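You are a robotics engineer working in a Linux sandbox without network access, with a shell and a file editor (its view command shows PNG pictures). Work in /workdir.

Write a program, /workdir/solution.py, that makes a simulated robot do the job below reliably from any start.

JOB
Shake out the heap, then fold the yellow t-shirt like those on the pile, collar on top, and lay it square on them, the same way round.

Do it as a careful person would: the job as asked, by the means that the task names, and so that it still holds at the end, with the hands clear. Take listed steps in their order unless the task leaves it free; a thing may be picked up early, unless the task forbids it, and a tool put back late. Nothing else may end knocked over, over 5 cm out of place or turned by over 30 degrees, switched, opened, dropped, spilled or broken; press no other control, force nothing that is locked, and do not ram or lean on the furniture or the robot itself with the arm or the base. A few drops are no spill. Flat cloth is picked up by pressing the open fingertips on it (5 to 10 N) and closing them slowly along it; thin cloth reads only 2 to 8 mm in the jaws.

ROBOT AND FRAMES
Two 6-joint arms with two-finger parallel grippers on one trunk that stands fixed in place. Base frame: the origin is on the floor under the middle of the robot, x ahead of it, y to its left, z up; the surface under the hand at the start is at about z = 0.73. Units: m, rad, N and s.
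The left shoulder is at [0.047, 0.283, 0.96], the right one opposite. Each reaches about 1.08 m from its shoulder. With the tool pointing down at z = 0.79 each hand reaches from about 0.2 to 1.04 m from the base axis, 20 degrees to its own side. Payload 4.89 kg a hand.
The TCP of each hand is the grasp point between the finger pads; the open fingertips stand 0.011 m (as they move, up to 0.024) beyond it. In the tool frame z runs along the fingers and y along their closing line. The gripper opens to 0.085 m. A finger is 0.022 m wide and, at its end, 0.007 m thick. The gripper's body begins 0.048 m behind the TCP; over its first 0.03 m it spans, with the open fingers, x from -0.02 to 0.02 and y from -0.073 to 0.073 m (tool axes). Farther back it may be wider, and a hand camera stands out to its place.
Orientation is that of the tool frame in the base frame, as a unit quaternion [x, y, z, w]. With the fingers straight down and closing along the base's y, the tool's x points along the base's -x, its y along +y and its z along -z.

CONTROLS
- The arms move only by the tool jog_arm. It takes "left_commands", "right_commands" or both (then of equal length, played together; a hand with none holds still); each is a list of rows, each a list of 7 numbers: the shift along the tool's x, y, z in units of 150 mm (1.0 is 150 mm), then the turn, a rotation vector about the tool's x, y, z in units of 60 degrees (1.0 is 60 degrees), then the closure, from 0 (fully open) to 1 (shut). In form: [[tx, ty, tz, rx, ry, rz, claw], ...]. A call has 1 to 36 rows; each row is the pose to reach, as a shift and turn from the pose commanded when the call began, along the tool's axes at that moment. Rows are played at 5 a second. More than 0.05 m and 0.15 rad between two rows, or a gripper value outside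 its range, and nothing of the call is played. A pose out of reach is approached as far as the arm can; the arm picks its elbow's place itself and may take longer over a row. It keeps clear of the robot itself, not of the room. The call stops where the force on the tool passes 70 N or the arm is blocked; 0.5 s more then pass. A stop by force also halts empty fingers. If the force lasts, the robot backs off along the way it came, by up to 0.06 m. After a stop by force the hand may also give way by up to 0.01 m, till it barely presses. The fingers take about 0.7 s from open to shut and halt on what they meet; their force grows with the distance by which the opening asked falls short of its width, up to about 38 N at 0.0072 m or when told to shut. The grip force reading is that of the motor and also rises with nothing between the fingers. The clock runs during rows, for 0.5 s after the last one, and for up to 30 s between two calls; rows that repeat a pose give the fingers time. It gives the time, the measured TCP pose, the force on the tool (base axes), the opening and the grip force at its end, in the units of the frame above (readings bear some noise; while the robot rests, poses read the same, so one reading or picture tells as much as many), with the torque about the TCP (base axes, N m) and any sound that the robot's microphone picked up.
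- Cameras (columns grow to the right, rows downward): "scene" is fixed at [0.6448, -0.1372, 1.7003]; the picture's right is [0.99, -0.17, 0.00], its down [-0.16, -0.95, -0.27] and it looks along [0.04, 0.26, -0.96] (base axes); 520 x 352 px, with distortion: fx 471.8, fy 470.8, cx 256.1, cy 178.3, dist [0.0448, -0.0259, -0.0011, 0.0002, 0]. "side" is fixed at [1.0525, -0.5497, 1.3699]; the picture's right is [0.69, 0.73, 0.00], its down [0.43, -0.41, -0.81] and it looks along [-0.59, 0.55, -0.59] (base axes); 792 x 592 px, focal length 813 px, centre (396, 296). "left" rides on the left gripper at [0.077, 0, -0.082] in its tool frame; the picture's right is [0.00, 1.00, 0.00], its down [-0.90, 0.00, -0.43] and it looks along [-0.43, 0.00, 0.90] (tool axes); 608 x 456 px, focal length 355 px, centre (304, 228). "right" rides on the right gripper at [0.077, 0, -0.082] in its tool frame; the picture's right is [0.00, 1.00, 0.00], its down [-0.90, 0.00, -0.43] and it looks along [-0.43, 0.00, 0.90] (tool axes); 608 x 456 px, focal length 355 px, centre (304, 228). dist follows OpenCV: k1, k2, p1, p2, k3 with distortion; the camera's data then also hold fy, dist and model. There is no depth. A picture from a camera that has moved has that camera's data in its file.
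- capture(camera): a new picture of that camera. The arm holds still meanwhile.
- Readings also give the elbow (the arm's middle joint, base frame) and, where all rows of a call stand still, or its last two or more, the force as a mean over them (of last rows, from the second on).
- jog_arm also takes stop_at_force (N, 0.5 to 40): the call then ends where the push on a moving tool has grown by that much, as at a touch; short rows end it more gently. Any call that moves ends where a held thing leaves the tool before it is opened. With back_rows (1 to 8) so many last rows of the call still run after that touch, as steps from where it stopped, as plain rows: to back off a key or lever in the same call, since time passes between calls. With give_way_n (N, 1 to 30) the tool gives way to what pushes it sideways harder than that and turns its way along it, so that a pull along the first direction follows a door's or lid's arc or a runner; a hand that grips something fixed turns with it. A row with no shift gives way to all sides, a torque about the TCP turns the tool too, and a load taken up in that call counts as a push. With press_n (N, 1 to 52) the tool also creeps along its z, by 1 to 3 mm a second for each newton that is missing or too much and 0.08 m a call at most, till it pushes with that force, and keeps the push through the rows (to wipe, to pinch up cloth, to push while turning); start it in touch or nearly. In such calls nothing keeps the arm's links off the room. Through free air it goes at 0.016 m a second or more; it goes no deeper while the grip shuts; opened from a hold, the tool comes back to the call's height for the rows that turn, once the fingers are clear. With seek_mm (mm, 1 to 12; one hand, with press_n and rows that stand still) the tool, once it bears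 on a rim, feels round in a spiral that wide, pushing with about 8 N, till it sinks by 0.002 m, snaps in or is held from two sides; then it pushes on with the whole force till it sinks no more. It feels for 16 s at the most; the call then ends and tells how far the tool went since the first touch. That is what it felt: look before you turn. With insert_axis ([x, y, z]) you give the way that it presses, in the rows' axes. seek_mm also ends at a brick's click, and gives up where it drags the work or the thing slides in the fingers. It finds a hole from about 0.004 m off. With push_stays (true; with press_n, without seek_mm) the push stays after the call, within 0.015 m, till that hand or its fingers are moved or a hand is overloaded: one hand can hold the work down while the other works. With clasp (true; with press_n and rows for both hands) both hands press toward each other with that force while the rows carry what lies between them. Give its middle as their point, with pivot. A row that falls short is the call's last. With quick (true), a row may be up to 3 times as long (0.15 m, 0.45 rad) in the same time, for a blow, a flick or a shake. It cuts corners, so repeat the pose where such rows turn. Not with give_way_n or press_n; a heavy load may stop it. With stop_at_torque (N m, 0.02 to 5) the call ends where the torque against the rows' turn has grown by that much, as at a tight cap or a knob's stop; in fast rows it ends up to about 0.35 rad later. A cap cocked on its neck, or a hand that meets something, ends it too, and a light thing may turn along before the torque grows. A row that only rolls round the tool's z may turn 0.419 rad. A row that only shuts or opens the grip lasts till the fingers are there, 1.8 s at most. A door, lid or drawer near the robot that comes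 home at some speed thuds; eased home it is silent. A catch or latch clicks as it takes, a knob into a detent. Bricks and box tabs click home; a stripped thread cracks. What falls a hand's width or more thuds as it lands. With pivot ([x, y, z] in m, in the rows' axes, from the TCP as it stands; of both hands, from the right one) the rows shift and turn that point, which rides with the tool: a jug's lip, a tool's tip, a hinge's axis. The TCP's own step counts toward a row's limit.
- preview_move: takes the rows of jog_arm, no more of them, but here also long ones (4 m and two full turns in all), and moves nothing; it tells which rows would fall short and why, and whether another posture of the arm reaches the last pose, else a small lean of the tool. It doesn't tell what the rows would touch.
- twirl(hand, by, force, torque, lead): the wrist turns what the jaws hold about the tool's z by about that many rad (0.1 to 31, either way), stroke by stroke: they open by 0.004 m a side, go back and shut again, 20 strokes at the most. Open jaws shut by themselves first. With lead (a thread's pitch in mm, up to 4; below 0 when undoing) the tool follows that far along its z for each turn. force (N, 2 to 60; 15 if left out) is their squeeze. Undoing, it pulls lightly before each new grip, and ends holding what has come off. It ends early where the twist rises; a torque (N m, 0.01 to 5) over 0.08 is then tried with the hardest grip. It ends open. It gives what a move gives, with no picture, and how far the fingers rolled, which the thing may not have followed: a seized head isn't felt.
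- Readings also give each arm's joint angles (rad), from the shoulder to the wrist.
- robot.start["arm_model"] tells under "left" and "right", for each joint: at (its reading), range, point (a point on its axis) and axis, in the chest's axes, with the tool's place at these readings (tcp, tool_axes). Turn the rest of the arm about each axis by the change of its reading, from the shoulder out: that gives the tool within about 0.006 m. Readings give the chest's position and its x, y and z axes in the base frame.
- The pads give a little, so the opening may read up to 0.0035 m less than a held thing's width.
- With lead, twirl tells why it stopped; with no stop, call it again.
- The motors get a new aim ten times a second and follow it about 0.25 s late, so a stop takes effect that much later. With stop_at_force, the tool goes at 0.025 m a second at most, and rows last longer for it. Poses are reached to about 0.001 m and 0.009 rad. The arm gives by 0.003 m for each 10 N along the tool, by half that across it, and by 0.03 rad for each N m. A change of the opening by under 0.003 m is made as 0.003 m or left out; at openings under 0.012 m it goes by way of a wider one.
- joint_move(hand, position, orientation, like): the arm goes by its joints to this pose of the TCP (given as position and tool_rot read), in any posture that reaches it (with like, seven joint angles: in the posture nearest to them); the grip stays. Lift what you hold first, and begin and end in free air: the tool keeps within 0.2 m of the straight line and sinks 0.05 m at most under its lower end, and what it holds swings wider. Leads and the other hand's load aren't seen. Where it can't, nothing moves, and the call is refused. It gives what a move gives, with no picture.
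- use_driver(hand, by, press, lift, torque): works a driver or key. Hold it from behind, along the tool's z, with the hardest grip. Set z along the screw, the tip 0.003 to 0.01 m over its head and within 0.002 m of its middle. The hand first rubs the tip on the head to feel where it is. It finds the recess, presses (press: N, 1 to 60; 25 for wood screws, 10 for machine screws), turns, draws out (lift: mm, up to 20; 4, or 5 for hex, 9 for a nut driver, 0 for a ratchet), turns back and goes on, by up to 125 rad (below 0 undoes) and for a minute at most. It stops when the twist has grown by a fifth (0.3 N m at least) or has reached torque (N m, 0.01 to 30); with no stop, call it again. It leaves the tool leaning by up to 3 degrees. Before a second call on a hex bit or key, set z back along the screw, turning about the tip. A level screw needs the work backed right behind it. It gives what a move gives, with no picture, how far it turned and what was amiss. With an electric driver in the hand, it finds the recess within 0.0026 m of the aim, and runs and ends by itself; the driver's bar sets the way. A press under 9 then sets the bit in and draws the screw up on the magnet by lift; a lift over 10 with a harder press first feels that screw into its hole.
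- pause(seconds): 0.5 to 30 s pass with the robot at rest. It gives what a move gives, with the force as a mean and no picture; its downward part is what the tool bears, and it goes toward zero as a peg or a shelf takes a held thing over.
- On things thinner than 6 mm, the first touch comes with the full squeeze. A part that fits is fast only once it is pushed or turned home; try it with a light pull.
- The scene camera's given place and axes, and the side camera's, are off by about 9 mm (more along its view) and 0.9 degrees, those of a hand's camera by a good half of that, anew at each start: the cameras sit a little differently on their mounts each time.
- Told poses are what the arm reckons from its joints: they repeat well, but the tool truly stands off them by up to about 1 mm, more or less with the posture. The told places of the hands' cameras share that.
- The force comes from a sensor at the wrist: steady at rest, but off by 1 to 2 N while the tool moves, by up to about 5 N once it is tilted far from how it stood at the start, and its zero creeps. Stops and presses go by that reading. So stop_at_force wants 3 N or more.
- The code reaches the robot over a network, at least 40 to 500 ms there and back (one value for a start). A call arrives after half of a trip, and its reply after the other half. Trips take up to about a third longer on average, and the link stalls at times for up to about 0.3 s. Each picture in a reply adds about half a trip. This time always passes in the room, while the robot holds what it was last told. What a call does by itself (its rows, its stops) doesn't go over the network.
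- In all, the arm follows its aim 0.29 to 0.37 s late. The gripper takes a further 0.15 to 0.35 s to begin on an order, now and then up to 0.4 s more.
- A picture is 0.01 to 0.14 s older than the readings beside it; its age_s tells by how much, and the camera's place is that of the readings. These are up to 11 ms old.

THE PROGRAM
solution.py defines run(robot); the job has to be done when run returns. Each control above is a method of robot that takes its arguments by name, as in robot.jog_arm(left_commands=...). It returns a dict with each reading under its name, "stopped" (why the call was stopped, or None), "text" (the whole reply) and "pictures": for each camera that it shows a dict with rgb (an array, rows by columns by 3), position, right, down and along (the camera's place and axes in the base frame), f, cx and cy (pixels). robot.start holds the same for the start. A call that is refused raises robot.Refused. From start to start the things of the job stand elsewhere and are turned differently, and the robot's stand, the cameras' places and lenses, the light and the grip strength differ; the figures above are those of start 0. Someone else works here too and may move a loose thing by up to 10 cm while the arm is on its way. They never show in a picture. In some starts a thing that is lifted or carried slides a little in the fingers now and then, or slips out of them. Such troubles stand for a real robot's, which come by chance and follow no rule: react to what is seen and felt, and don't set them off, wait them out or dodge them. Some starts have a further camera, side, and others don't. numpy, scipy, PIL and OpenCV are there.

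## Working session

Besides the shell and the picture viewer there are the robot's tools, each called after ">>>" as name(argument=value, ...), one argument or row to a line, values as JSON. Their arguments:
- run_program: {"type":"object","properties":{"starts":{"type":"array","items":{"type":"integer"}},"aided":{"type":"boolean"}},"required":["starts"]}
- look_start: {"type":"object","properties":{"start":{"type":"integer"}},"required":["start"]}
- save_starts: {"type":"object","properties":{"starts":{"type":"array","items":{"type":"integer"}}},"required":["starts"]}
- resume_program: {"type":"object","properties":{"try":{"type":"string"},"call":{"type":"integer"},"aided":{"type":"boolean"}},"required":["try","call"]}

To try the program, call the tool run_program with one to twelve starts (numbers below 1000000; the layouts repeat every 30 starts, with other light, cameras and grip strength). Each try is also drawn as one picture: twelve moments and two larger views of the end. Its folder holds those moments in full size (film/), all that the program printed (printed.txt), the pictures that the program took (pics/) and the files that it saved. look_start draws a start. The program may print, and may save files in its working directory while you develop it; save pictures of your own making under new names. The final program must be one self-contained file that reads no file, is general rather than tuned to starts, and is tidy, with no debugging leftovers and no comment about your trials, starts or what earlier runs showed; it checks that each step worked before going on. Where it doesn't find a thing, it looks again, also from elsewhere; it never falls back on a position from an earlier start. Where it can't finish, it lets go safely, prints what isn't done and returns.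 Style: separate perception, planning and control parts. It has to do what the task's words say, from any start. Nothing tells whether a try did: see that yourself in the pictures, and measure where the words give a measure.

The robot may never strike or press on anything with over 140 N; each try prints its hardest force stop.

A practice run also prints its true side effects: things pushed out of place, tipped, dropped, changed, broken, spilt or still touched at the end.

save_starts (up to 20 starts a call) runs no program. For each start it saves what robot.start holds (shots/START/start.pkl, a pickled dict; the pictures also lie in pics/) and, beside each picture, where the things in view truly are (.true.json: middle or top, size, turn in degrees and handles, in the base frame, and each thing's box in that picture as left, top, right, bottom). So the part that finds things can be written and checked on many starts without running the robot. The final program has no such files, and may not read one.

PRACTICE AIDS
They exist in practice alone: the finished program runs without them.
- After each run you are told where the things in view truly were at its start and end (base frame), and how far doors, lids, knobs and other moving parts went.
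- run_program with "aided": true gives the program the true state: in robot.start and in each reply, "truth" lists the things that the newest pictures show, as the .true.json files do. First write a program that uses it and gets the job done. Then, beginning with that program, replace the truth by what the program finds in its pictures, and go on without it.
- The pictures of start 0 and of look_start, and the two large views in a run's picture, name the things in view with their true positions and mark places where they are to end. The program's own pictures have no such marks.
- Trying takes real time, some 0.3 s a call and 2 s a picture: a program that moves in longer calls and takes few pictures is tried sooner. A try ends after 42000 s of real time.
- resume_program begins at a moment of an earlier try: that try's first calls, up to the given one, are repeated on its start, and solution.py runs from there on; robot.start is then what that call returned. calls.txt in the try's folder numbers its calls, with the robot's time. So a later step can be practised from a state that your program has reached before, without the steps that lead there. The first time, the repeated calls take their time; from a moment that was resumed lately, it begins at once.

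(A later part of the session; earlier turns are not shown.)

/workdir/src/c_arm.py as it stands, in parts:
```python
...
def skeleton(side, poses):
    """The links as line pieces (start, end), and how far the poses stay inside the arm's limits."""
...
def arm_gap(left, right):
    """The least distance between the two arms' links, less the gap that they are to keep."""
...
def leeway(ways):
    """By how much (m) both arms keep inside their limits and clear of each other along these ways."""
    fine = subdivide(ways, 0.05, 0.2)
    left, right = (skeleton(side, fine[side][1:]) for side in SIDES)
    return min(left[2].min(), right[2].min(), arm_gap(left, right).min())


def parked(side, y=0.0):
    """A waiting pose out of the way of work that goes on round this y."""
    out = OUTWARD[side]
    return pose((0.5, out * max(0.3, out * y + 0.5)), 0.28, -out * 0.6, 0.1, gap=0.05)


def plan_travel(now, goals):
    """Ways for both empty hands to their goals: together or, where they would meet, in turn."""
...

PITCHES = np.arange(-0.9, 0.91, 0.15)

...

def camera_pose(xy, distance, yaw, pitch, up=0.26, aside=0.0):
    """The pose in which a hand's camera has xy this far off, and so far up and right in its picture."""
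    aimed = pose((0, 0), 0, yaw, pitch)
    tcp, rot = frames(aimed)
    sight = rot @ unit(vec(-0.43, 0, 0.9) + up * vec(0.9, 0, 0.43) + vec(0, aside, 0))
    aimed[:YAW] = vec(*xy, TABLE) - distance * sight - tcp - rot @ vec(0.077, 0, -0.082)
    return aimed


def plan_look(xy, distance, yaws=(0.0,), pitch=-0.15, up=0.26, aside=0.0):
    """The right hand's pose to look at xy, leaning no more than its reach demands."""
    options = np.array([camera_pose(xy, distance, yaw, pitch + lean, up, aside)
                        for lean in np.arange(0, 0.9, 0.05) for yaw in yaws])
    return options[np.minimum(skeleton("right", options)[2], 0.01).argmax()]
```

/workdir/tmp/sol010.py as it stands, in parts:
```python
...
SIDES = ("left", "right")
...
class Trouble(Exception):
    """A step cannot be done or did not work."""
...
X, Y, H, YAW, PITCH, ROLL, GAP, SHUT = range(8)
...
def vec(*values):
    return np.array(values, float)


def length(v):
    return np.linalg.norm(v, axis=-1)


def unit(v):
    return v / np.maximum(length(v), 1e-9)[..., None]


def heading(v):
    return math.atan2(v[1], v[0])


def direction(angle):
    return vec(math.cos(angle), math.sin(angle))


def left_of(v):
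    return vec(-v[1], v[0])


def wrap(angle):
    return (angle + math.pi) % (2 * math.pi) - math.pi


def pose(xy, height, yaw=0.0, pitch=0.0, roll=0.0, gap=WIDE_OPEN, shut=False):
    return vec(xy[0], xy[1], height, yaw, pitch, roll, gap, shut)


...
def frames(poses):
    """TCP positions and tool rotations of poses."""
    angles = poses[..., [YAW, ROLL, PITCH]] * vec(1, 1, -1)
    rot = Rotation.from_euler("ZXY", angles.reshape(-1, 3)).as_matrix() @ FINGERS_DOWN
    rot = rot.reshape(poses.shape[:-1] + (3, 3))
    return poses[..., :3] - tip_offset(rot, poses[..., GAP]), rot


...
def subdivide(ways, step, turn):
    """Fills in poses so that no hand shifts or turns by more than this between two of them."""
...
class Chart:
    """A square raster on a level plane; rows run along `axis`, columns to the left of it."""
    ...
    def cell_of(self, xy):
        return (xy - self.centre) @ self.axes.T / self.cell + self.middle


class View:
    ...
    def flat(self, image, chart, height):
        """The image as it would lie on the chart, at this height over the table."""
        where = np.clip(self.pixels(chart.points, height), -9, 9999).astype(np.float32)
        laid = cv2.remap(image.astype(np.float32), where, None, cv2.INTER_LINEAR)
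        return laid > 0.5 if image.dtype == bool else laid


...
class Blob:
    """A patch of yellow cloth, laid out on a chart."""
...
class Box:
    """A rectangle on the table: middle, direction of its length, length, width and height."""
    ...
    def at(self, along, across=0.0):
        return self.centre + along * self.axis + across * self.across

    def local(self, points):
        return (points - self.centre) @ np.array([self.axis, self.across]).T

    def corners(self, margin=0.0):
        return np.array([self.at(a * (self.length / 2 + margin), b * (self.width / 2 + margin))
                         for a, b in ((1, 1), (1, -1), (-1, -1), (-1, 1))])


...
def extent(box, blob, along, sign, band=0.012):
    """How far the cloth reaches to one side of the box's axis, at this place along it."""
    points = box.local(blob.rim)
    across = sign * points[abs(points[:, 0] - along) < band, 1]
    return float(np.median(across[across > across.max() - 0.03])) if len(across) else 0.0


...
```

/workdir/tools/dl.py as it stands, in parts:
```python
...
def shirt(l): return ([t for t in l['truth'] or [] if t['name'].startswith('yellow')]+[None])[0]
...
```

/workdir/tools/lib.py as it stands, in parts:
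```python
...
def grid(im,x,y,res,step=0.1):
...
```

View /workdir/tmp/a.png

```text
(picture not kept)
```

```bash
cd /workdir; cp tmp/sol010.py solution.py; tail -9 runs/010_start25/log.txt | cut -c1-700; grep " X " runs/010_start28/log.txt | cut -c1-250; tail -3 runs/010_start14/log.txt | cut -c1-250;  tail -3 runs/010_start23/log.txt | cut -c1-250; python3 - <<'E'
import pickle,numpy as np
s=pickle.load(open('/workdir/shots/0/start.pkl','rb'))
for j in s['arm_model']['right']['joints'] if 'joints' in s['arm_model']['right'] else [s['arm_model']['right']]: print(j)
E
cat tmp/feas.py
```

```text
price 3.1914
#45 t=148.4 T 7 rows 7s l[0.5, 0.554, 0.279, -0.595, 0.098, 0.001] f[-1.0, 1.0, -0.0] o0.0501 r[0.725, 0.041, 0.073, 1.637, 0.154, -0.001] f[-0.0, 0.0, -1.0] o0.0552
#46 t=152.8 T 6 rows 182s r[0.726, 0.042, 0.011, 1.636, 0.228, -0.0] f[-7.0, -1.0, 24.0] o0.0075
#47 t=155.0 T 36 rows 129s r[0.725, 0.042, 0.037, 1.637, 0.35, 0.653] f[0.0, -2.0, 3.0] o0.0069 right hand out of reach, approached as far as the arm can: row 6 (row 6: joint 3 at its end (1 is at the shoulder); short by 0.005 m and 0.087 rad)
#48 PIC 14 side T {"own_corners": [[0.601, 0.106, 0.766], [0.703, 0.13, 0.743], [0.717, 0.047, 0.772], [0.666, 0.001, 0.735]], "neck": [0.677, 0.126, 0.745], "lies_open": 0.24, "top_z": 0.807}
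#49 t=160.0 T 16 rows 138s l[0.5, 0.3, 0.279, -0.595, 0.096, 0.002] f[-1.0, 0.0, -0.0] o0.0501 r[0.661, -0.561, 0.37, 0.002, -0.156, -0.002] f[-0.0, 0.0, 0.0] o0.0852
#50 PIC 15 right T {"own_corners": [[0.601, 0.106, 0.767], [0.707, 0.126, 0.74], [0.731, 0.035, 0.756], [0.666, 0.0, 0.735]], "neck": [0.682, 0.124, 0.744], "lies_open": 0.26, "top_z": 0.788}
#51 t=162.4 T 5 rows 5s l[0.5, 0.3, 0.279, -0.595, 0.098, 0.001] f[-1.0, 1.0, -1.0] o0.0501 r[0.488, -0.56, 0.265, 0.004, 0.452, 0.001] f[0.0, 1.0, -1.0] o0.0852
#52 PIC 16 right T {"own_corners": [[0.601, 0.106, 0.767], [0.707, 0.126, 0.74], [0.731, 0.035, 0.756], [0.666, 0.0, 0.735]], "neck": [0.682, 0.124, 0.744], "lies_open": 0.26, "top_z": 0.788}
#40 t=121.1 X 27 rows 15s l[0.702, -0.253, 0.074, -0.004, 0.144, 0.0] f[0.0, -1.0, 0.0] o0.0467 r[0.551, -0.227, 0.074, 0.004, 0.597, -0.001] f[-0.0, -0.0, -2.0] o0.0452
#41 t=128.3 X 6 rows 252s l[0.703, -0.253, 0.006, -0.004, 0.156, 0.0] f[0.0, 1.0, 9.0] o0.0032 r[0.551, -0.225, 0.004, -0.003, 0.603, 0.003] f[-1.0, 3.0, 7.0] o0.0000
#42 t=133.5 X 20 rows 199s l[0.712, 0.131, 0.099, -0.003, -0.144, -0.698] f[0.0, -0.0, -1.0] o0.0220 r[0.542, 0.104, 0.099, -0.0, 0.447, -0.701] f[1.0, 1.0, -2.0] o0.0220
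#43 t=136.7 X 12 rows 8s l[0.499, 0.563, 0.279, -0.602, 0.099, -0.003] f[0.0, -1.0, -0.0] o0.0500 r[0.671, 0.063, 0.329, 0.004, -0.146, -0.002] f[0.0, -1.0, 0.0] o0.0853
#44 PIC 13 right X {"own_corners": [[0.583, 0.135, 0.753], [0.692, 0.133, 0.75], [0.706, 0.005, 0.748], [0.628, -0.009, 0.769]], "neck": [0.677, 0.086, 0.766], "lies_open": 0.27, "top_z": 0.79}
#2 PIC 1 right survey {"own_corners": [[0.492, 0.085, 0.731], [0.561, 0.062, 0.731], [0.569, -0.054, 0.731], [0.548, 0.149, 0.731]], "neck": [0.632, 0.001, 0.735], "lies_open": 0.2, "top_z": 0.841}
#3 t=6.4 survey 10 rows 10s l[0.5, 0.6, 0.28, -0.604, 0.099, -0.001] f[-0.0, -1.0, -0.0] o0.0499 r[0.484, -0.51, 0.347, -1.3, -0.052, 0.003] f[0.0, -0.0, 0.0] o0.0850
#4 PIC 2 right survey {"own_corners": [[0.492, 0.085, 0.731], [0.561, 0.062, 0.731], [0.569, -0.054, 0.731], [0.548, 0.149, 0.731]], "neck": [0.632, 0.001, 0.735], "lies_open": 0.2, "top_z": 0.841}
#16 PIC 8 right heap {"own_corners": [[0.681, 0.267, 0.731], [0.753, 0.264, 0.731], [0.793, 0.153, 0.731], [0.718, 0.343, 0.731]], "neck": [0.838, 0.223, 0.735], "lies_open": 0.21, "top_z": 0.841}
table 0.34 0.375
price 43.8831
{'at': [-0.10071, 0.06877, 0.0, 1.65597, 1.72473, 1.56992, -0.10088], 'range': [[-2.96706, 2.96706], [-1.65806, 1.95477], [0.0, 0.0], [0.03491, 2.86234], [-1.15192, 4.76475], [-2.96706, 2.96706], [-3.05433, 3.05433]], 'point': [[0.06, -0.42, 0.0], [0.0739, -0.2827, 0.0], [0.0739, -0.2827, 0.0], [0.0898, -0.416, 0.424], [0.4752, -0.4549, 0.3639], [0.4879, -0.3286, 0.3639], [0.5874, -0.3385, 0.2639]], 'axis': [[0.0, 0.0, 1.0], [0.1005, 0.9949, 0.0], [0.0, 0.0, 0.0], [0.1005, 0.9949, 0.0], [-0.1005, -0.9949, 0.0], [-0.9949, 0.1005, 0.0001], [0.0, 0.0009, -1.0]], 'slides': [False, False, False, False, False, False, False], 'tcp': [0.5874, -0.3384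, 0.1218], 'tool_axes': [[-1.0, -0.0001, 0.0], [-0.0001, 1.0, 0.0009], [0.0, 0.0009, -1.0]]}
exec(open('/workdir/tools/dl.py').read())
import time
def shape(pts,box):
    ch=Chart(box.centre,0.35); m=np.zeros(ch.points.shape[:2],np.uint8)
    cv2.fillPoly(m,[ch.cell_of(np.array([box.at(*p) for p in pts]))[:,::-1].round().astype(np.int32)],1); return Blob(m>0,ch)
half=[(-.2,.16),(.04,.16),(.04,.2),(.10,.215),(.17,.15),(.2,.06)]
var=dict(cuff=0.04,alpha=0.4,inset=0.02,gap=0.03,tilt=0.7,arch=0.9,cross=1,xinset=0.02,xgap=0.035,xarch=0.6,carry='end',tinset=0.012,tgap=0.05,troll=0.5)
now={s:parked(s) for s in SIDES}
def rep(name,ways,sides=SIDES):
    t=time.time()
    try:
        p,w=plan_hands(ways,now,sides); full={s:w.get(s,np.repeat([parked(s)],len(w['right']),0)) for s in SIDES}
        print('  %s %.1f m%.3f'%(name,p,leeway(full)),*['%s y%.1f>%.1f p%.1f..%.1f'%(s[0],x[0,YAW],x[-1,YAW],x[:,PITCH].min(),x[:,PITCH].max()) for s,x in w.items()],'%.1fs'%(time.time()-t))
    except Trouble as e: print('  ',name,e)
for x0,y0,heap,th,pile,pa in ((0.445,-0.015,(.856,-.179),.46,(.735,-.72),-.37),(0.4,-0.06,(.736,-.216),0.1,(.69,-.884),.25),(0.3,-0.065,(.70,-.226),.3,(.59,-.81),-.23),(0.2,0.235,(.6,.07),.3,(.49,-.5),.5),(0.345,0.385,(.76,.259),.2,(.65,-.4),-.5)):
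    print('table',x0,y0)
    c=direction(1.73+th); heap=vec(*heap)
    ends=[(heap+0.125*c,-c),(heap-0.115*c,direction(1.24+th))]
    line=vec(max(x0+0.08,0.42),min(y0-0.27,0.05)); rep('shake',shake_ways(ends,line,var))
    hem=line+vec(.26,0)+np.array([[0,.16],[0,-.16]])
    for phi in (90,):
        foot=vec(max(x0+0.25,0.62),min(y0-0.04,0.15)); a=math.radians(phi)
        rep('spread',spread_ways(hem,foot,a))
        S=Box(foot-0.2*direction(a),-direction(a),(0.4,0.32)); B=shape(half+[(u,-v) for u,v in half[::-1]],S)
        for sg in (1,-1): rep('side%d'%sg,side_fold_ways(S,B,sg,0.088,var))
        T=Box(S.centre,S.axis,(0.39,0.18)); B=shape([(-.195,.09),(.195,.09),(.195,-.09),(-.195,-.09)],T)
        for e in (1,-1): rep('cross%d'%e,cross_fold_ways(T,B,0.214,{**var,'cross':e}))
        P=Box(vec(*pile),direction(pa),(0.214,0.18),0.048)
        for k in ('end','corner','side'): rep(k,stack_way(Box(foot-0.08*direction(a),direction(a),(0.214,0.18)),True,P,{**var,'carry':k}),('right',))
        rep('flip',stack_way(Box(foot-0.29*direction(a),-direction(a),(0.214,0.18)),False,P,var),('right',))
        print('   look',plan_look(S.centre,0.63,(0,1.57)).round(2))
```

```bash
cd /workdir
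python3 - <<'E'
import re
p='/workdir/src/c_arm.py'
s=open(p).read()
a=s.index('PITCHES = ')
b=s.index('def camera_pose')
s=s[:a]+'''PITCHES = np.arange(-1.2, 1.21, 0.15)


def posture_options(side, way):
    """The way with the hand facing either way round, at every pitch; and each pose's price."""
    for half_turns in (-2, -1, 0, 1, 2):
        sign = -1.0 if half_turns % 2 else 1.0
        poses = np.repeat(way[:, None], len(PITCHES), 1)
        poses[..., YAW] += half_turns * math.pi
        poses[..., ROLL] *= sign
        poses[..., PITCH] = PITCHES
        links = skeleton(side, poses)
        if abs(poses[..., YAW]).max() < 4.5 and links[2].max(1).min() > -0.04:
            yield poses, links, (PITCHES - sign * way[:, PITCH, None]) ** 2 + shortfall_price(links[2])


def shortfall_price(margin):
    return 12 * np.maximum(0.02 - margin, 0) + 300 * np.maximum(-margin, 0)


def cheapest_chain(prices, steps, weights):
    """The cheapest sequence of states, given each one's price and the weighted price of changing."""
    total, links = prices[0], []
    for price, weight in zip(prices[1:], weights):
        arriving = total[:, None] + weight * steps
        links.append(arriving.argmin(0))
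        total = arriving.min(0) + price
    chain = [int(total.argmin())]
    for link in reversed(links):
        chain.append(int(link[chain[-1]]))
    return total.min(), np.array(chain[::-1])


def plan_postures(ways, now):
    """Chooses how each hand faces and pitches along its way; gives the price and the ways."""
    ways = subdivide(ways, 0.08, 0.3)
    count = np.arange(len(next(iter(ways.values()))))
    weights = 0.3 / (0.001 + np.max([length(np.diff(way[:, :YAW], axis=0)) for way in ways.values()], 0))
    change = (PITCHES[:, None] - PITCHES) ** 2
    best = (math.inf, None)
    for options in itertools.product(*(list(posture_options(s, w)) for s, w in ways.items())):
        if len(options) == 1:
            price, chain = cheapest_chain(options[0][2], change, weights)
            chains = [chain]
        else:
            (_, first, first_price), (_, second, second_price) = options
            gaps = arm_gap([part[:, :, None] for part in first], [part[:, None] for part in second])
            prices = first_price[:, :, None] + second_price[:, None] + shortfall_price(gaps)
            steps = change[:, None, :, None] + change[None, :, None, :]
            price, chain = cheapest_chain(prices.reshape(len(count), -1), steps.reshape(prices[0].size, -1), weights)
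            chains = divmod(chain, len(PITCHES))
        chosen = {side: option[0][count, chain] for side, option, chain in zip(ways, options, chains)}
        price += sum(0.1 * abs(way[0, YAW] - now[side][YAW]) for side, way in chosen.items())
        if price < best[0]:
            best = (price, chosen)
    return best


def plan_hands(ways, now, sides=SIDES):
    """Shares one or two ways out among the hands; gives the price and a way for each hand used."""
    ways = [np.array(way) for way in ways]
    for way in ways:
        way[:, YAW] = np.unwrap(way[:, YAW])
    price, plan = min((plan_postures(dict(zip(order, ways)), now) for order in itertools.permutations(sides, len(ways))),
                      key=lambda option: option[0])
    if plan is None:
        raise Trouble("the cloth is out of reach")
    return price, plan


'''+s[b:]
a=s.index('def plan_look')
s=s[:a]+'''def plan_look(xy, distance, yaws=(0.0,), pitch=-0.15, up=0.18, aside=0.0):
    """The right hand's pose to look at xy, leaning no more than its reach demands."""
    options = np.array([camera_pose(xy, distance, yaw, pitch + lean, up, aside)
                        for lean in sorted(np.arange(-0.8, 0.9, 0.05), key=abs) for yaw in yaws])
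    return options[np.minimum(skeleton("right", options)[2], 0.01).argmax()]
'''
open(p,'w').write(s)
E
cat > src/d_plan.py <<'E'

# ---------------------------------------------------------------- planning: the cloth's ways

HOVER = 0.075
SHIRT_LENGTH = 0.4


class Layout:
    """Where on the table the shirt is laid, so that it lies clear and both arms reach it."""

    def __init__(self, table, pile):
        near, left = table[:, 0].min(), table[:, 1].max()
        clear = pile.corners(0.025)[:, 1].max()
        self.line = vec(max(near + 0.08, 0.42), min(left - 0.27, max(0.0, clear + 0.26)))
        angle, pull, x, y = (grid.ravel() for grid in np.meshgrid(
            np.radians([90, 85, 80, 75, 70]), [0.0, 0.08, 0.12], near + np.arange(0.23, 0.5, 0.01),
            left - np.arange(0.03, 0.3, 0.01)))

        def places(*points):
            down, out, pulled = np.array(points).T[..., None]
            out = out - pulled * pull
            return np.stack([x - down * np.cos(angle) + out * np.sin(angle),
                             y - down * np.sin(angle) - out * np.cos(angle)], -1)

        lying = places((0, -0.16, 0), (0.3, -0.22, 0), (0.38, -0.1, 0), (0.3, 0.22, 0), (0.41, 0.07, 0),
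                       (-0.02, -0.09, 1), (0.38, -0.09, 1))
        for_left = length(places((0, 0.15, 1), (0.37, -0.08, 1), (0.33, -0.15, 0), (0, -0.15, 0)) - vec(0.06, 0.42))
        for_right = length(places((0, 0.12, 0), (-0.03, 0.08, 1), (0.3, 0.21, 1), (0.3, -0.21, 1)) - vec(0.06, -0.42))
        spans = np.concatenate([for_left, for_right])
        room = np.minimum(np.minimum(lying[..., 0] - near, left - lying[..., 1]), lying[..., 1] - clear).min(0)
        price = (10 * np.maximum(0.025 - room, 0) + np.maximum(0.05 - room, 0) + 3 * np.maximum(spans.max(0) - 0.87, 0)
                 + 0.1 * spans.max(0) + 3 * np.maximum(0.38 - spans.min(0), 0) + 0.5 * pull - 0.02 * angle)
        best = price.argmin()
        self.foot, self.angle, self.pull = vec(x[best], y[best]), angle[best], pull[best]


def raised(row, rise):
    return row + rise * np.eye(8)[H]


def pinch(xy, closing, gap, height=0.0, pitch=0.0, roll=0.0, hover=HOVER):
    """Down onto the cloth with open fingers, which then shut along the direction `closing`."""
    down = pose(xy, height, heading(closing) - math.pi / 2, pitch, roll, gap)
    return [raised(down, rise) for rise in (hover, 0.022, 0.006, 0.0, 0.0)] + [down + np.eye(8)[SHUT]]


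def release(last, back=0.03):
    """Opens the fingers and draws them off the cloth along their own line."""
    opened = last * (1 - np.eye(8)[SHUT])
    drawn = opened.copy()
    drawn[:YAW] -= back * frames(last)[1][:, 2]
    return [opened, drawn, raised(drawn, 0.06)]


def stroke_out(last, height):
    """Opens the fingers and strokes the edge that they held flat."""
    outward = direction(last[YAW] + math.pi / 2)
    stroke = [pose(last[:H] + far * outward, height, last[YAW], last[PITCH], 0.3 * last[ROLL], last[GAP])
              for far in (0.012, 0.05)]
    return [last * (1 - np.eye(8)[SHUT]), *stroke, raised(stroke[-1], 0.08)]


def taut(middle, angle, half, height, pitch, roll=0.0, gap=0.03):
    """Two hands that face each other with the cloth between them, their fingers closing along `angle`."""
    across = left_of(direction(angle))
    return [pose(middle + sign * half * across, height, angle - sign * math.pi / 2, pitch, sign * roll, gap, True)
            for sign in (1, -1)]


def carried(first, second, stages):
    """The two hands' ways from their pinches through these stages to the release."""
    ways = [first + [stage[0] for stage in stages], second + [stage[1] for stage in stages]]
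    return [way + release(way[-1]) for way in ways]


def shake_ways(ends, line):
    """Takes the heap by two ends, lifts and stretches it, and lays it with the held line at `line`."""
    grips = [pinch(tip + 0.022 * inward, left_of(inward), 0.042, -0.0005, 0.25, hover=0.17) for tip, inward in ends]
    middle = (ends[0][0] + ends[1][0]) / 2
    angle = heading(ends[0][0] - ends[1][0]) - math.pi / 2
    half = 0.188
    stages = [taut(middle, angle, 0.11, 0.05, 0.3), taut(middle, angle / 2, 0.15, 0.18, 0.45),
              taut(line + vec(0.3, 0), 0, half, 0.37, 0.7),
              taut(line + vec(0.33, 0), 0, half, 0.29, 0.7), taut(line + vec(0.03, 0), 0, half, 0.03, 0.6),
              taut(line, 0, half, 0.012, 0.6)]
    return carried(*grips, stages)


def spread_ways(hem, foot, angle, drop=0.39):
    """Hangs the shirt up by its hem's corners and lays it down with the hem at `foot`, facing `angle`."""
    across = unit(hem[0] - hem[1])
    inward, half = left_of(across), length(hem[0] - hem[1]) / 2 - 0.011
    grips = [pinch(corner + 0.028 * inward - sign * 0.011 * across, -sign * inward, 0.04, -0.0005, 0.3)
             for corner, sign in zip(hem, (1, -1))]
    start, middle, ahead = heading(-inward), hem.mean(0), direction(angle)
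    angle = start + wrap(angle - start)
    line = foot - 0.025 * ahead
    stages = [taut(middle + 0.04 * inward, start, half, 0.04, 0.3), taut(middle + 0.12 * inward, start, half, 0.2, 0.4),
              taut((middle + 0.25 * inward + line - drop * ahead) / 2, start + 0.35 * (angle - start), half, drop + 0.03, 0.4, -0.1),
              taut(line - (drop - 0.02) * ahead, angle, half, drop + 0.04, 0.4, -0.4),
              taut(line - (drop - 0.01) * ahead, angle, half, drop - 0.01, 0.4, -0.4),
              taut(line - 0.04 * ahead, angle, half, 0.04, 0.4), taut(line, angle, half, 0.006, 0.3)]
    return carried(*grips, stages)


def fold_way(grip, toward, flap, gap, press, land, tilt, arch, pitch, points, skew=0.0, pull=0.0, stroke=None):
    """Pinches the cloth at `grip`, draws it back by `pull`, and lays a flap of this depth over."""
    way = pinch(grip, direction(heading(toward) + skew), gap, press, pitch)
    yaw, start = way[0][YAW], grip - pull * toward
    if pull:
        way += [pose(xy, 0.012, yaw, pitch, 0, gap, True) for xy in (grip - 0.01 * toward, start)]
    for part in np.arange(1, points + 1) / points:
        angle = math.pi * part
        way.append(pose(start + toward * flap * (1 - math.cos(angle)), arch * flap * math.sin(angle) + land * part,
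                        yaw - 2 * skew * part, pitch, -tilt * part ** 1.5, 0.022, True))
    return way + (stroke_out(way[-1], stroke) if stroke else release(way[-1]))


def side_fold_ways(shirt, blob, sign, half_width, pull, var):
    """Lays one side of the shirt, with its sleeve, onto its back."""
    toward, inset, gap = -sign * shirt.across, var["inset"], 0.03
    rim = shirt.local(blob.rim) * vec(1, sign)
    corner = np.percentile(rim[abs(rim[:, 1] - shirt.width / 2 + 0.025) < 0.015, 0], 3) + 0.016
    outward = direction(math.pi / 2 - var["alpha"])
    reach = rim @ outward
    sleeve = rim[reach > reach.max() - 0.004].mean(0)[0] - 0.018 * outward[0]
    ways = []
    for along, press, land, facing in ((max(corner, 0.01 - shirt.length / 2), -0.001, 0.008, 1), (sleeve, 0.0, 0.012, -1)):
        out = extent(shirt, blob, along, sign, 0.008) - inset
        stroke = var["wipe"] and (0.006 if facing > 0 else 0.012 + 0.003 * sign)
        ways.append(fold_way(shirt.at(along, sign * out), toward, out - half_width - gap / 2, gap, press, land, 0.7, 0.65,
                             0.2 * facing * sign, 6, pull=pull, stroke=stroke))
    return ways


def cross_fold_ways(strip, blob, size, var):
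    """Lays the collar's end of the strip over the hem's, so that the collar's part gets this length."""
    rim, skew, gap = strip.local(blob.rim), var["skew"], var["xgap"]
    crease = np.percentile(rim[:, 0], 98) - size
    ways = []
    for sign in (1, -1):
        across = sign * (strip.width / 2 - 0.018 - 0.006 * skew)
        along = np.median(rim[(abs(rim[:, 1] - across) < 0.008) & (rim[:, 0] > 0), 0]) - var["xinset"]
        ways.append(fold_way(strip.at(along, across), -strip.axis, along - crease - gap / 2 * math.cos(skew), gap, 0.0,
                             0.012, 0.7, var["xarch"], -0.3 * sign, 8, sign * skew, stroke=var["xwipe"]))
    return ways


def trailer_track(start, first, goal, last, tongue=0.19, points=60):
    """Places and trailing directions of a grip that tows a flat thing from one pose into another."""
    begin, end = start + tongue * first, goal + tongue * last
    reach = 0.38 * length(end - begin)
    knots = np.array([begin, begin - reach * first, end + reach * last, end])
    t = np.linspace(0, 1, points)[:, None]
    places = np.hstack([(1 - t) ** 3, 3 * t * (1 - t) ** 2, 3 * t ** 2 * (1 - t), t ** 3]) @ knots
    trails = unit(-np.hstack([(1 - t) ** 2, 2 * t * (1 - t), t ** 2]) @ np.diff(knots, axis=0))
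    return places - tongue * trails, trails


def stack_way(packet, pile, var):
    """Tows the folded shirt by a corner of its crease over the table and up onto the pile."""
    size, gap, lateral = vec(packet.length, packet.width), var["tgap"], var["lateral"]
    spot = -size / 2 + var["tinset"] * unit(vec(1, 1))
    first, last = (unit(box.centre - box.at(*spot)) for box in (packet, pile))
    start = packet.at(*spot)
    places, trails = trailer_track(start, first, pile.at(*spot) + (0.004 if lateral else gap / 2 - 0.004) * last, last)
    to_go = np.concatenate([np.cumsum(length(np.diff(places, axis=0))[::-1])[::-1], [0]])
    from_pile = (abs(pile.local(places)) - vec(pile.length, pile.width) / 2).max(1)
    high = pile.height + 0.006 + var["lift"]
    heights = np.interp(np.minimum.accumulate(from_pile), (0.03, 0.15), (high, 0.03))
    heights = np.minimum(heights, pile.height + 0.012 + 0.6 * to_go)
    leans = np.interp(to_go, (0, 0.08, to_go[0] - 0.08, to_go[0]), (var["tend"], 0.6, 0.6, 0))
    way = pinch(start, left_of(first) if lateral else first, gap, var["tpress"])
    for i in np.searchsorted(-to_go, -np.linspace(to_go[0] - 0.015, 0, math.ceil(to_go[0] / 0.03))):
        yaw = heading(trails[i]) - (0 if lateral else math.pi / 2)
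        way.append(pose(places[i], heights[i], yaw, leans[i] * lateral, leans[i] * (not lateral), 0.035, True))
    return [way + release(way[-1], 0.045)]
E
cat > tmp/feas.py <<'E'
exec(open('/workdir/tools/dl.py').read())
import time
def shape(pts,box):
    ch=Chart(box.centre,0.35); m=np.zeros(ch.points.shape[:2],np.uint8)
    cv2.fillPoly(m,[ch.cell_of(np.array([box.at(*p) for p in pts]))[:,::-1].round().astype(np.int32)],1); return Blob(m>0,ch)
half=[(-.2,.16),(.04,.16),(.04,.2),(.10,.215),(.17,.15),(.2,.06)]
var=dict(alpha=0.15,inset=0.01,wipe=1,skew=0.0,xinset=0.024,xgap=0.035,xarch=0.6,xwipe=0.008,tinset=0.024,tgap=0.055,lateral=0,lift=0.04,tend=0.3,tpress=0.002)
now={s:parked(s) for s in SIDES}
def rep(name,ways,sides=SIDES):
    t=time.time()
    try:
        p,w=plan_hands(ways,now,sides); full={s:w.get(s,np.repeat([parked(s)],len(w['right']),0)) for s in SIDES}
        print('  %s %.1f m%.3f'%(name,p,leeway(full)),*['%s y%.1f>%.1f p%.1f(%.1f..%.1f)'%(s[0],x[0,YAW],x[-1,YAW],x[4,PITCH],x[:,PITCH].min(),x[:,PITCH].max()) for s,x in w.items()],'%.1fs'%(time.time()-t))
        plan_travel({'right':pose((0.65,0),0.4,0,-.15),'left':parked('left',0)},{s:x[0] for s,x in w.items()})
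    except Trouble as e: print('  ',name,e)
CASES=((0.445,-0.015,(.856,-.179),.46,(.735,-.72),-.37),(0.4,-0.06,(.736,-.216),0.1,(.69,-.884),.25),(0.3,-0.065,(.70,-.226),.3,(.59,-.81),-.23),(0.2,0.235,(.6,.07),.3,(.49,-.5),.5),(0.345,0.385,(.76,.259),.2,(.65,-.4),-.5),(0.35,0.23,(.786,.111),.2,(.66,-.464),-.2),(0.395,0.085,(.79,-.098),.2,(.66,-.7),-.2))
for x0,y0,heap,th,pile,pa in CASES:
    P=Box(vec(*pile),direction(pa),(0.214,0.18),0.043)
    L=Layout(np.array([[x0,y0]]),P)
    print('table',x0,y0,L.line.round(2),L.foot.round(2),round(math.degrees(L.angle)),L.pull)
    c=direction(1.73+th); heap=vec(*heap)
    ends=[(heap+0.125*c,-c),(heap-0.115*c,direction(1.24+th))]
    rep('shake',shake_ways(ends,L.line))
    hem=L.line+vec(.26,0)+np.array([[0,.16],[0,-.16]])
    a=L.angle; foot=L.foot
    rep('spread',spread_ways(hem,foot,a))
    S=Box(foot-0.2*direction(a),-direction(a),(0.4,0.32))
    for sg in (-1,1):
        B=shape(half+[(u,-v) for u,v in half[::-1]],S)
        rep('side%d'%sg,side_fold_ways(S,B,sg,0.08,L.pull*(sg<0),var))
        if sg<0: S=Box(S.at(0,-L.pull),S.axis,(0.4,0.32))
    T=Box(S.centre,S.axis,(0.39,0.18)); B=shape([(-.195,.09),(.17,.09),(.2,.06),(.2,-.06),(.17,-.09),(-.195,-.09)],T)
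    for e in (0,0.4,0.78): rep('cross%.1f'%e,cross_fold_ways(T,B,0.225,{**var,'skew':e}))
    for k in (0,1): rep('stack%d'%k,stack_way(Box(T.at(-0.14),direction(a),(0.22,0.18)),P,{**var,'lateral':k}),('right',))
E
python3 tmp/feas.py
```

```text
table 0.445 -0.015 [ 0.52 -0.29] [ 0.79 -0.11] 75 0.08
  shake 1.5 m0.011 l y-1.0>-1.6 p0.3(0.3..0.7) r y1.7>1.6 p0.1(0.1..0.6) 0.3s
  spread 23.2 m-0.027 l y-1.6>-0.3 p0.3(0.3..0.7) r y-1.6>-0.3 p-0.3(-0.3..0.6) 0.2s
  side-1 5.3 m0.017 l y-1.8>-1.8 p-0.2(-0.2..0.6) r y1.3>1.3 p-0.2(-0.2..-0.2) 0.4s
  side1 14.1 m-0.002 l y1.3>1.3 p-0.9(-0.9..0.1) r y1.3>1.3 p-0.2(-0.2..-0.2) 0.2s
  cross0.0 2.1 m0.014 r y-0.3>-0.3 p-0.3(-0.3..-0.0) l y-0.3>-0.3 p0.4(0.4..0.6) 0.2s
  cross0.4 3.9 m0.013 r y0.1>-0.7 p-0.3(-0.3..0.3) l y-0.7>0.1 p0.4(0.4..0.4) 0.1s
  cross0.8 12.0 m0.006 r y0.5>-1.0 p-0.3(-0.3..0.9) l y-1.0>0.5 p0.4(0.4..0.4) 0.1s
  stack0 5.6 m0.005 r y0.4>-1.3 p-0.0(-0.0..0.6) 0.0s
  stack1 8.8 m0.005 r y2.0>0.3 p0.1(-0.2..0.4) 0.0s
table 0.4 -0.06 [ 0.48 -0.33] [ 0.72 -0.13] 75 0.0
  shake 0.9 m0.031 l y-1.3>-1.6 p0.3(0.3..0.7) r y1.3>1.6 p0.3(0.3..0.6) 0.3s
  spread 20.5 m-0.048 l y-1.6>-0.3 p0.3(0.3..1.2) r y-1.6>-0.3 p-0.3(-0.3..0.6) 0.2s
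  side-1 7.6 m0.009 l y-1.8>-1.8 p-0.2(-0.2..0.7) r y1.3>1.3 p-0.2(-0.2..-0.2) 0.2s
  side1 76.7 m-0.031 l y-1.8>-1.8 p1.0(-0.2..1.0) r y1.3>1.3 p-0.2(-0.2..-0.2) 0.2s
   side1 the arms have no clear way
  cross0.0 6.8 m-0.002 r y-0.3>-0.3 p-0.3(-0.3..-0.0) l y-0.3>-0.3 p0.7(0.4..0.7) 0.1s
  cross0.4 3.4 m0.003 r y0.1>-0.7 p-0.3(-0.3..0.1) l y-0.7>0.1 p0.6(0.4..0.6) 0.1s
  cross0.8 10.2 m0.010 r y0.5>-1.0 p-0.3(-0.3..0.7) l y-1.0>0.5 p0.6(0.4..0.6) 0.1s
  stack0 0.7 m0.017 r y0.4>-0.7 p-0.0(-0.0..0.1) 0.0s
  stack1 1.8 m0.009 r y2.0>0.9 p0.1(0.1..0.4) 0.0s
table 0.3 -0.065 [ 0.42 -0.34] [ 0.72 -0.14] 75 0.0
  shake 0.7 m0.045 l y-1.1>-1.6 p0.3(0.3..0.6) r y1.5>1.6 p0.3(0.3..0.6) 0.3s
  spread 21.3 m-0.048 l y-1.6>-0.3 p0.3(0.3..1.2) r y-1.6>-0.3 p-0.3(-0.3..0.6) 0.2s
  side-1 7.7 m0.007 l y-1.8>-1.8 p-0.2(-0.2..0.7) r y1.3>1.3 p-0.2(-0.2..-0.2) 0.2s
  side1 81.4 m-0.033 l y-1.8>-1.8 p1.0(-0.2..1.0) r y1.3>1.3 p-0.2(-0.2..-0.2) 0.2s
   side1 the arms have no clear way
  cross0.0 11.8 m-0.004 r y-0.3>-0.3 p-0.3(-0.3..-0.2) l y-3.4>-3.4 p-0.9(-0.9..-0.6) 0.1s
  cross0.4 3.6 m0.005 r y0.1>-0.7 p-0.3(-0.3..0.1) l y-0.7>0.1 p0.6(0.4..0.6) 0.1s
  cross0.8 8.7 m-0.001 r y0.5>-1.0 p-0.3(-0.3..0.6) l y-1.0>0.5 p0.6(0.3..0.6) 0.1s
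  stack0 0.1 m0.016 r y0.4>-1.1 p-0.0(-0.0..-0.0) 0.0s
  stack1 1.1 m0.032 r y2.0>0.4 p0.1(0.1..0.6) 0.0s
table 0.2 0.235 [ 0.42 -0.04] [0.53 0.16] 90 0.0
  shake 0.7 m0.020 l y-1.1>-1.6 p0.3(0.3..0.6) r y1.5>1.6 p0.3(0.3..0.6) 0.6s
  spread 2.8 m0.018 l y-1.6>0.0 p0.3(0.3..0.3) r y-1.6>0.0 p-0.3(-0.3..0.1) 0.3s
  side-1 0.3 m0.036 l y-1.6>-1.6 p-0.2(-0.2..-0.2) r y1.6>1.6 p-0.2(-0.2..-0.2) 0.4s
  side1 0.3 m0.036 l y-1.6>-1.6 p-0.2(-0.2..-0.2) r y1.6>1.6 p-0.2(-0.2..-0.2) 0.3s
  cross0.0 0.1 m0.030 l y0.0>0.0 p-0.3(-0.3..-0.3) r y0.0>0.0 p0.3(0.3..0.3) 0.4s
  cross0.4 0.2 m0.025 l y0.4>-0.4 p-0.3(-0.3..-0.3) r y-0.4>0.4 p0.3(0.3..0.3) 0.2s
  cross0.8 0.4 m0.018 l y0.8>-0.8 p-0.3(-0.3..-0.3) r y-0.8>0.8 p0.3(0.3..0.3) 0.2s
  stack0 0.0 m0.060 r y0.7>-0.4 p-0.0(-0.0..-0.0) 0.0s
  stack1 1.1 m0.060 r y-0.9>-2.0 p-0.2(-0.6..-0.2) 0.0s
table 0.345 0.385 [0.42 0.02] [0.6 0.2] 90 0.0
  shake 1.1 m0.003 l y-1.2>-1.6 p0.3(0.3..0.6) r y1.4>1.6 p0.4(0.4..0.6) 0.6s
  spread 4.2 m0.003 l y-1.6>0.0 p0.3(0.3..0.3) r y-1.6>0.0 p-0.3(-0.3..0.1) 0.3s
  side-1 0.3 m0.036 l y-1.6>-1.6 p-0.2(-0.2..-0.2) r y1.6>1.6 p-0.2(-0.2..-0.2) 0.4s
  side1 0.3 m0.036 l y-1.6>-1.6 p-0.2(-0.2..-0.2) r y1.6>1.6 p-0.2(-0.2..-0.2) 0.4s
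  cross0.0 0.7 m0.027 l y0.0>0.0 p-0.2(-0.3..-0.2) r y0.0>0.0 p0.4(0.3..0.4) 0.4s
  cross0.4 0.2 m0.025 l y0.4>-0.4 p-0.3(-0.3..-0.3) r y-0.4>0.4 p0.3(0.3..0.3) 0.2s
  cross0.8 0.4 m0.018 l y0.8>-0.8 p-0.3(-0.3..-0.3) r y-0.8>0.8 p0.3(0.3..0.3) 0.1s
  stack0 0.0 m0.019 r y0.7>-1.4 p-0.0(-0.0..-0.0) 0.0s
  stack1 1.2 m0.023 r y-0.9>-3.0 p-0.2(-0.6..-0.2) 0.0s
table 0.35 0.23 [ 0.43 -0.04] [0.61 0.13] 90 0.0
  shake 0.7 m0.030 l y-1.2>-1.6 p0.3(0.3..0.6) r y1.4>1.6 p0.3(0.3..0.6) 0.6s
  spread 4.0 m0.003 l y-1.6>0.0 p0.3(0.1..0.3) r y-1.6>0.0 p-0.3(-0.3..0.1) 0.3s
  side-1 0.3 m0.036 l y-1.6>-1.6 p-0.2(-0.2..-0.2) r y1.6>1.6 p-0.2(-0.2..-0.2) 0.3s
  side1 0.3 m0.036 l y-1.6>-1.6 p-0.2(-0.2..-0.2) r y1.6>1.6 p-0.2(-0.2..-0.2) 0.3s
  cross0.0 2.6 m0.009 l y0.0>0.0 p-0.0(-0.3..-0.0) r y0.0>0.0 p0.6(0.3..0.6) 0.4s
  cross0.4 2.6 m0.006 l y0.4>-0.4 p-0.0(-0.3..-0.0) r y-0.4>0.4 p0.4(0.3..0.4) 0.2s
  cross0.8 1.4 m0.006 l y0.8>-0.8 p-0.3(-0.3..-0.3) r y-0.8>0.8 p0.3(0.3..0.3) 0.2s
  stack0 0.0 m0.024 r y0.7>-1.1 p-0.0(-0.0..-0.0) 0.0s
  stack1 1.2 m0.045 r y-0.9>-2.7 p-0.2(-0.6..-0.2) 0.0s
table 0.395 0.085 [ 0.48 -0.18] [ 0.74 -0.02] 75 0.08
  shake 0.6 m0.045 l y-1.2>-1.6 p0.3(0.3..0.6) r y1.4>1.6 p0.3(0.3..0.6) 0.3s
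  spread 4.3 m-0.000 l y-1.6>-0.3 p0.3(0.1..0.3) r y-1.6>-0.3 p-0.3(-0.3..0.1) 0.2s
  side-1 0.3 m0.022 l y-1.8>-1.8 p-0.2(-0.2..-0.2) r y1.3>1.3 p-0.2(-0.2..-0.2) 0.4s
  side1 0.3 m0.024 l y-1.8>-1.8 p-0.2(-0.2..-0.2) r y1.3>1.3 p-0.2(-0.2..-0.2) 0.2s
  cross0.0 2.3 m0.004 r y-0.3>-0.3 p-0.3(-0.3..-0.0) l y-0.3>-0.3 p0.3(0.3..0.6) 0.4s
  cross0.4 5.3 m0.004 r y0.1>-0.7 p-0.3(-0.3..0.4) l y-0.7>0.1 p0.3(0.3..0.4) 0.2s
  cross0.8 24.9 m-0.010 r y0.5>-1.0 p-0.3(-0.3..1.0) l y-1.0>0.5 p0.4(0.4..0.4) 0.1s
  stack0 0.8 m0.015 r y0.4>-1.1 p-0.0(-0.0..0.1) 0.0s
  stack1 1.4 m0.019 r y2.0>0.5 p0.1(0.1..0.4) 0.0s
```

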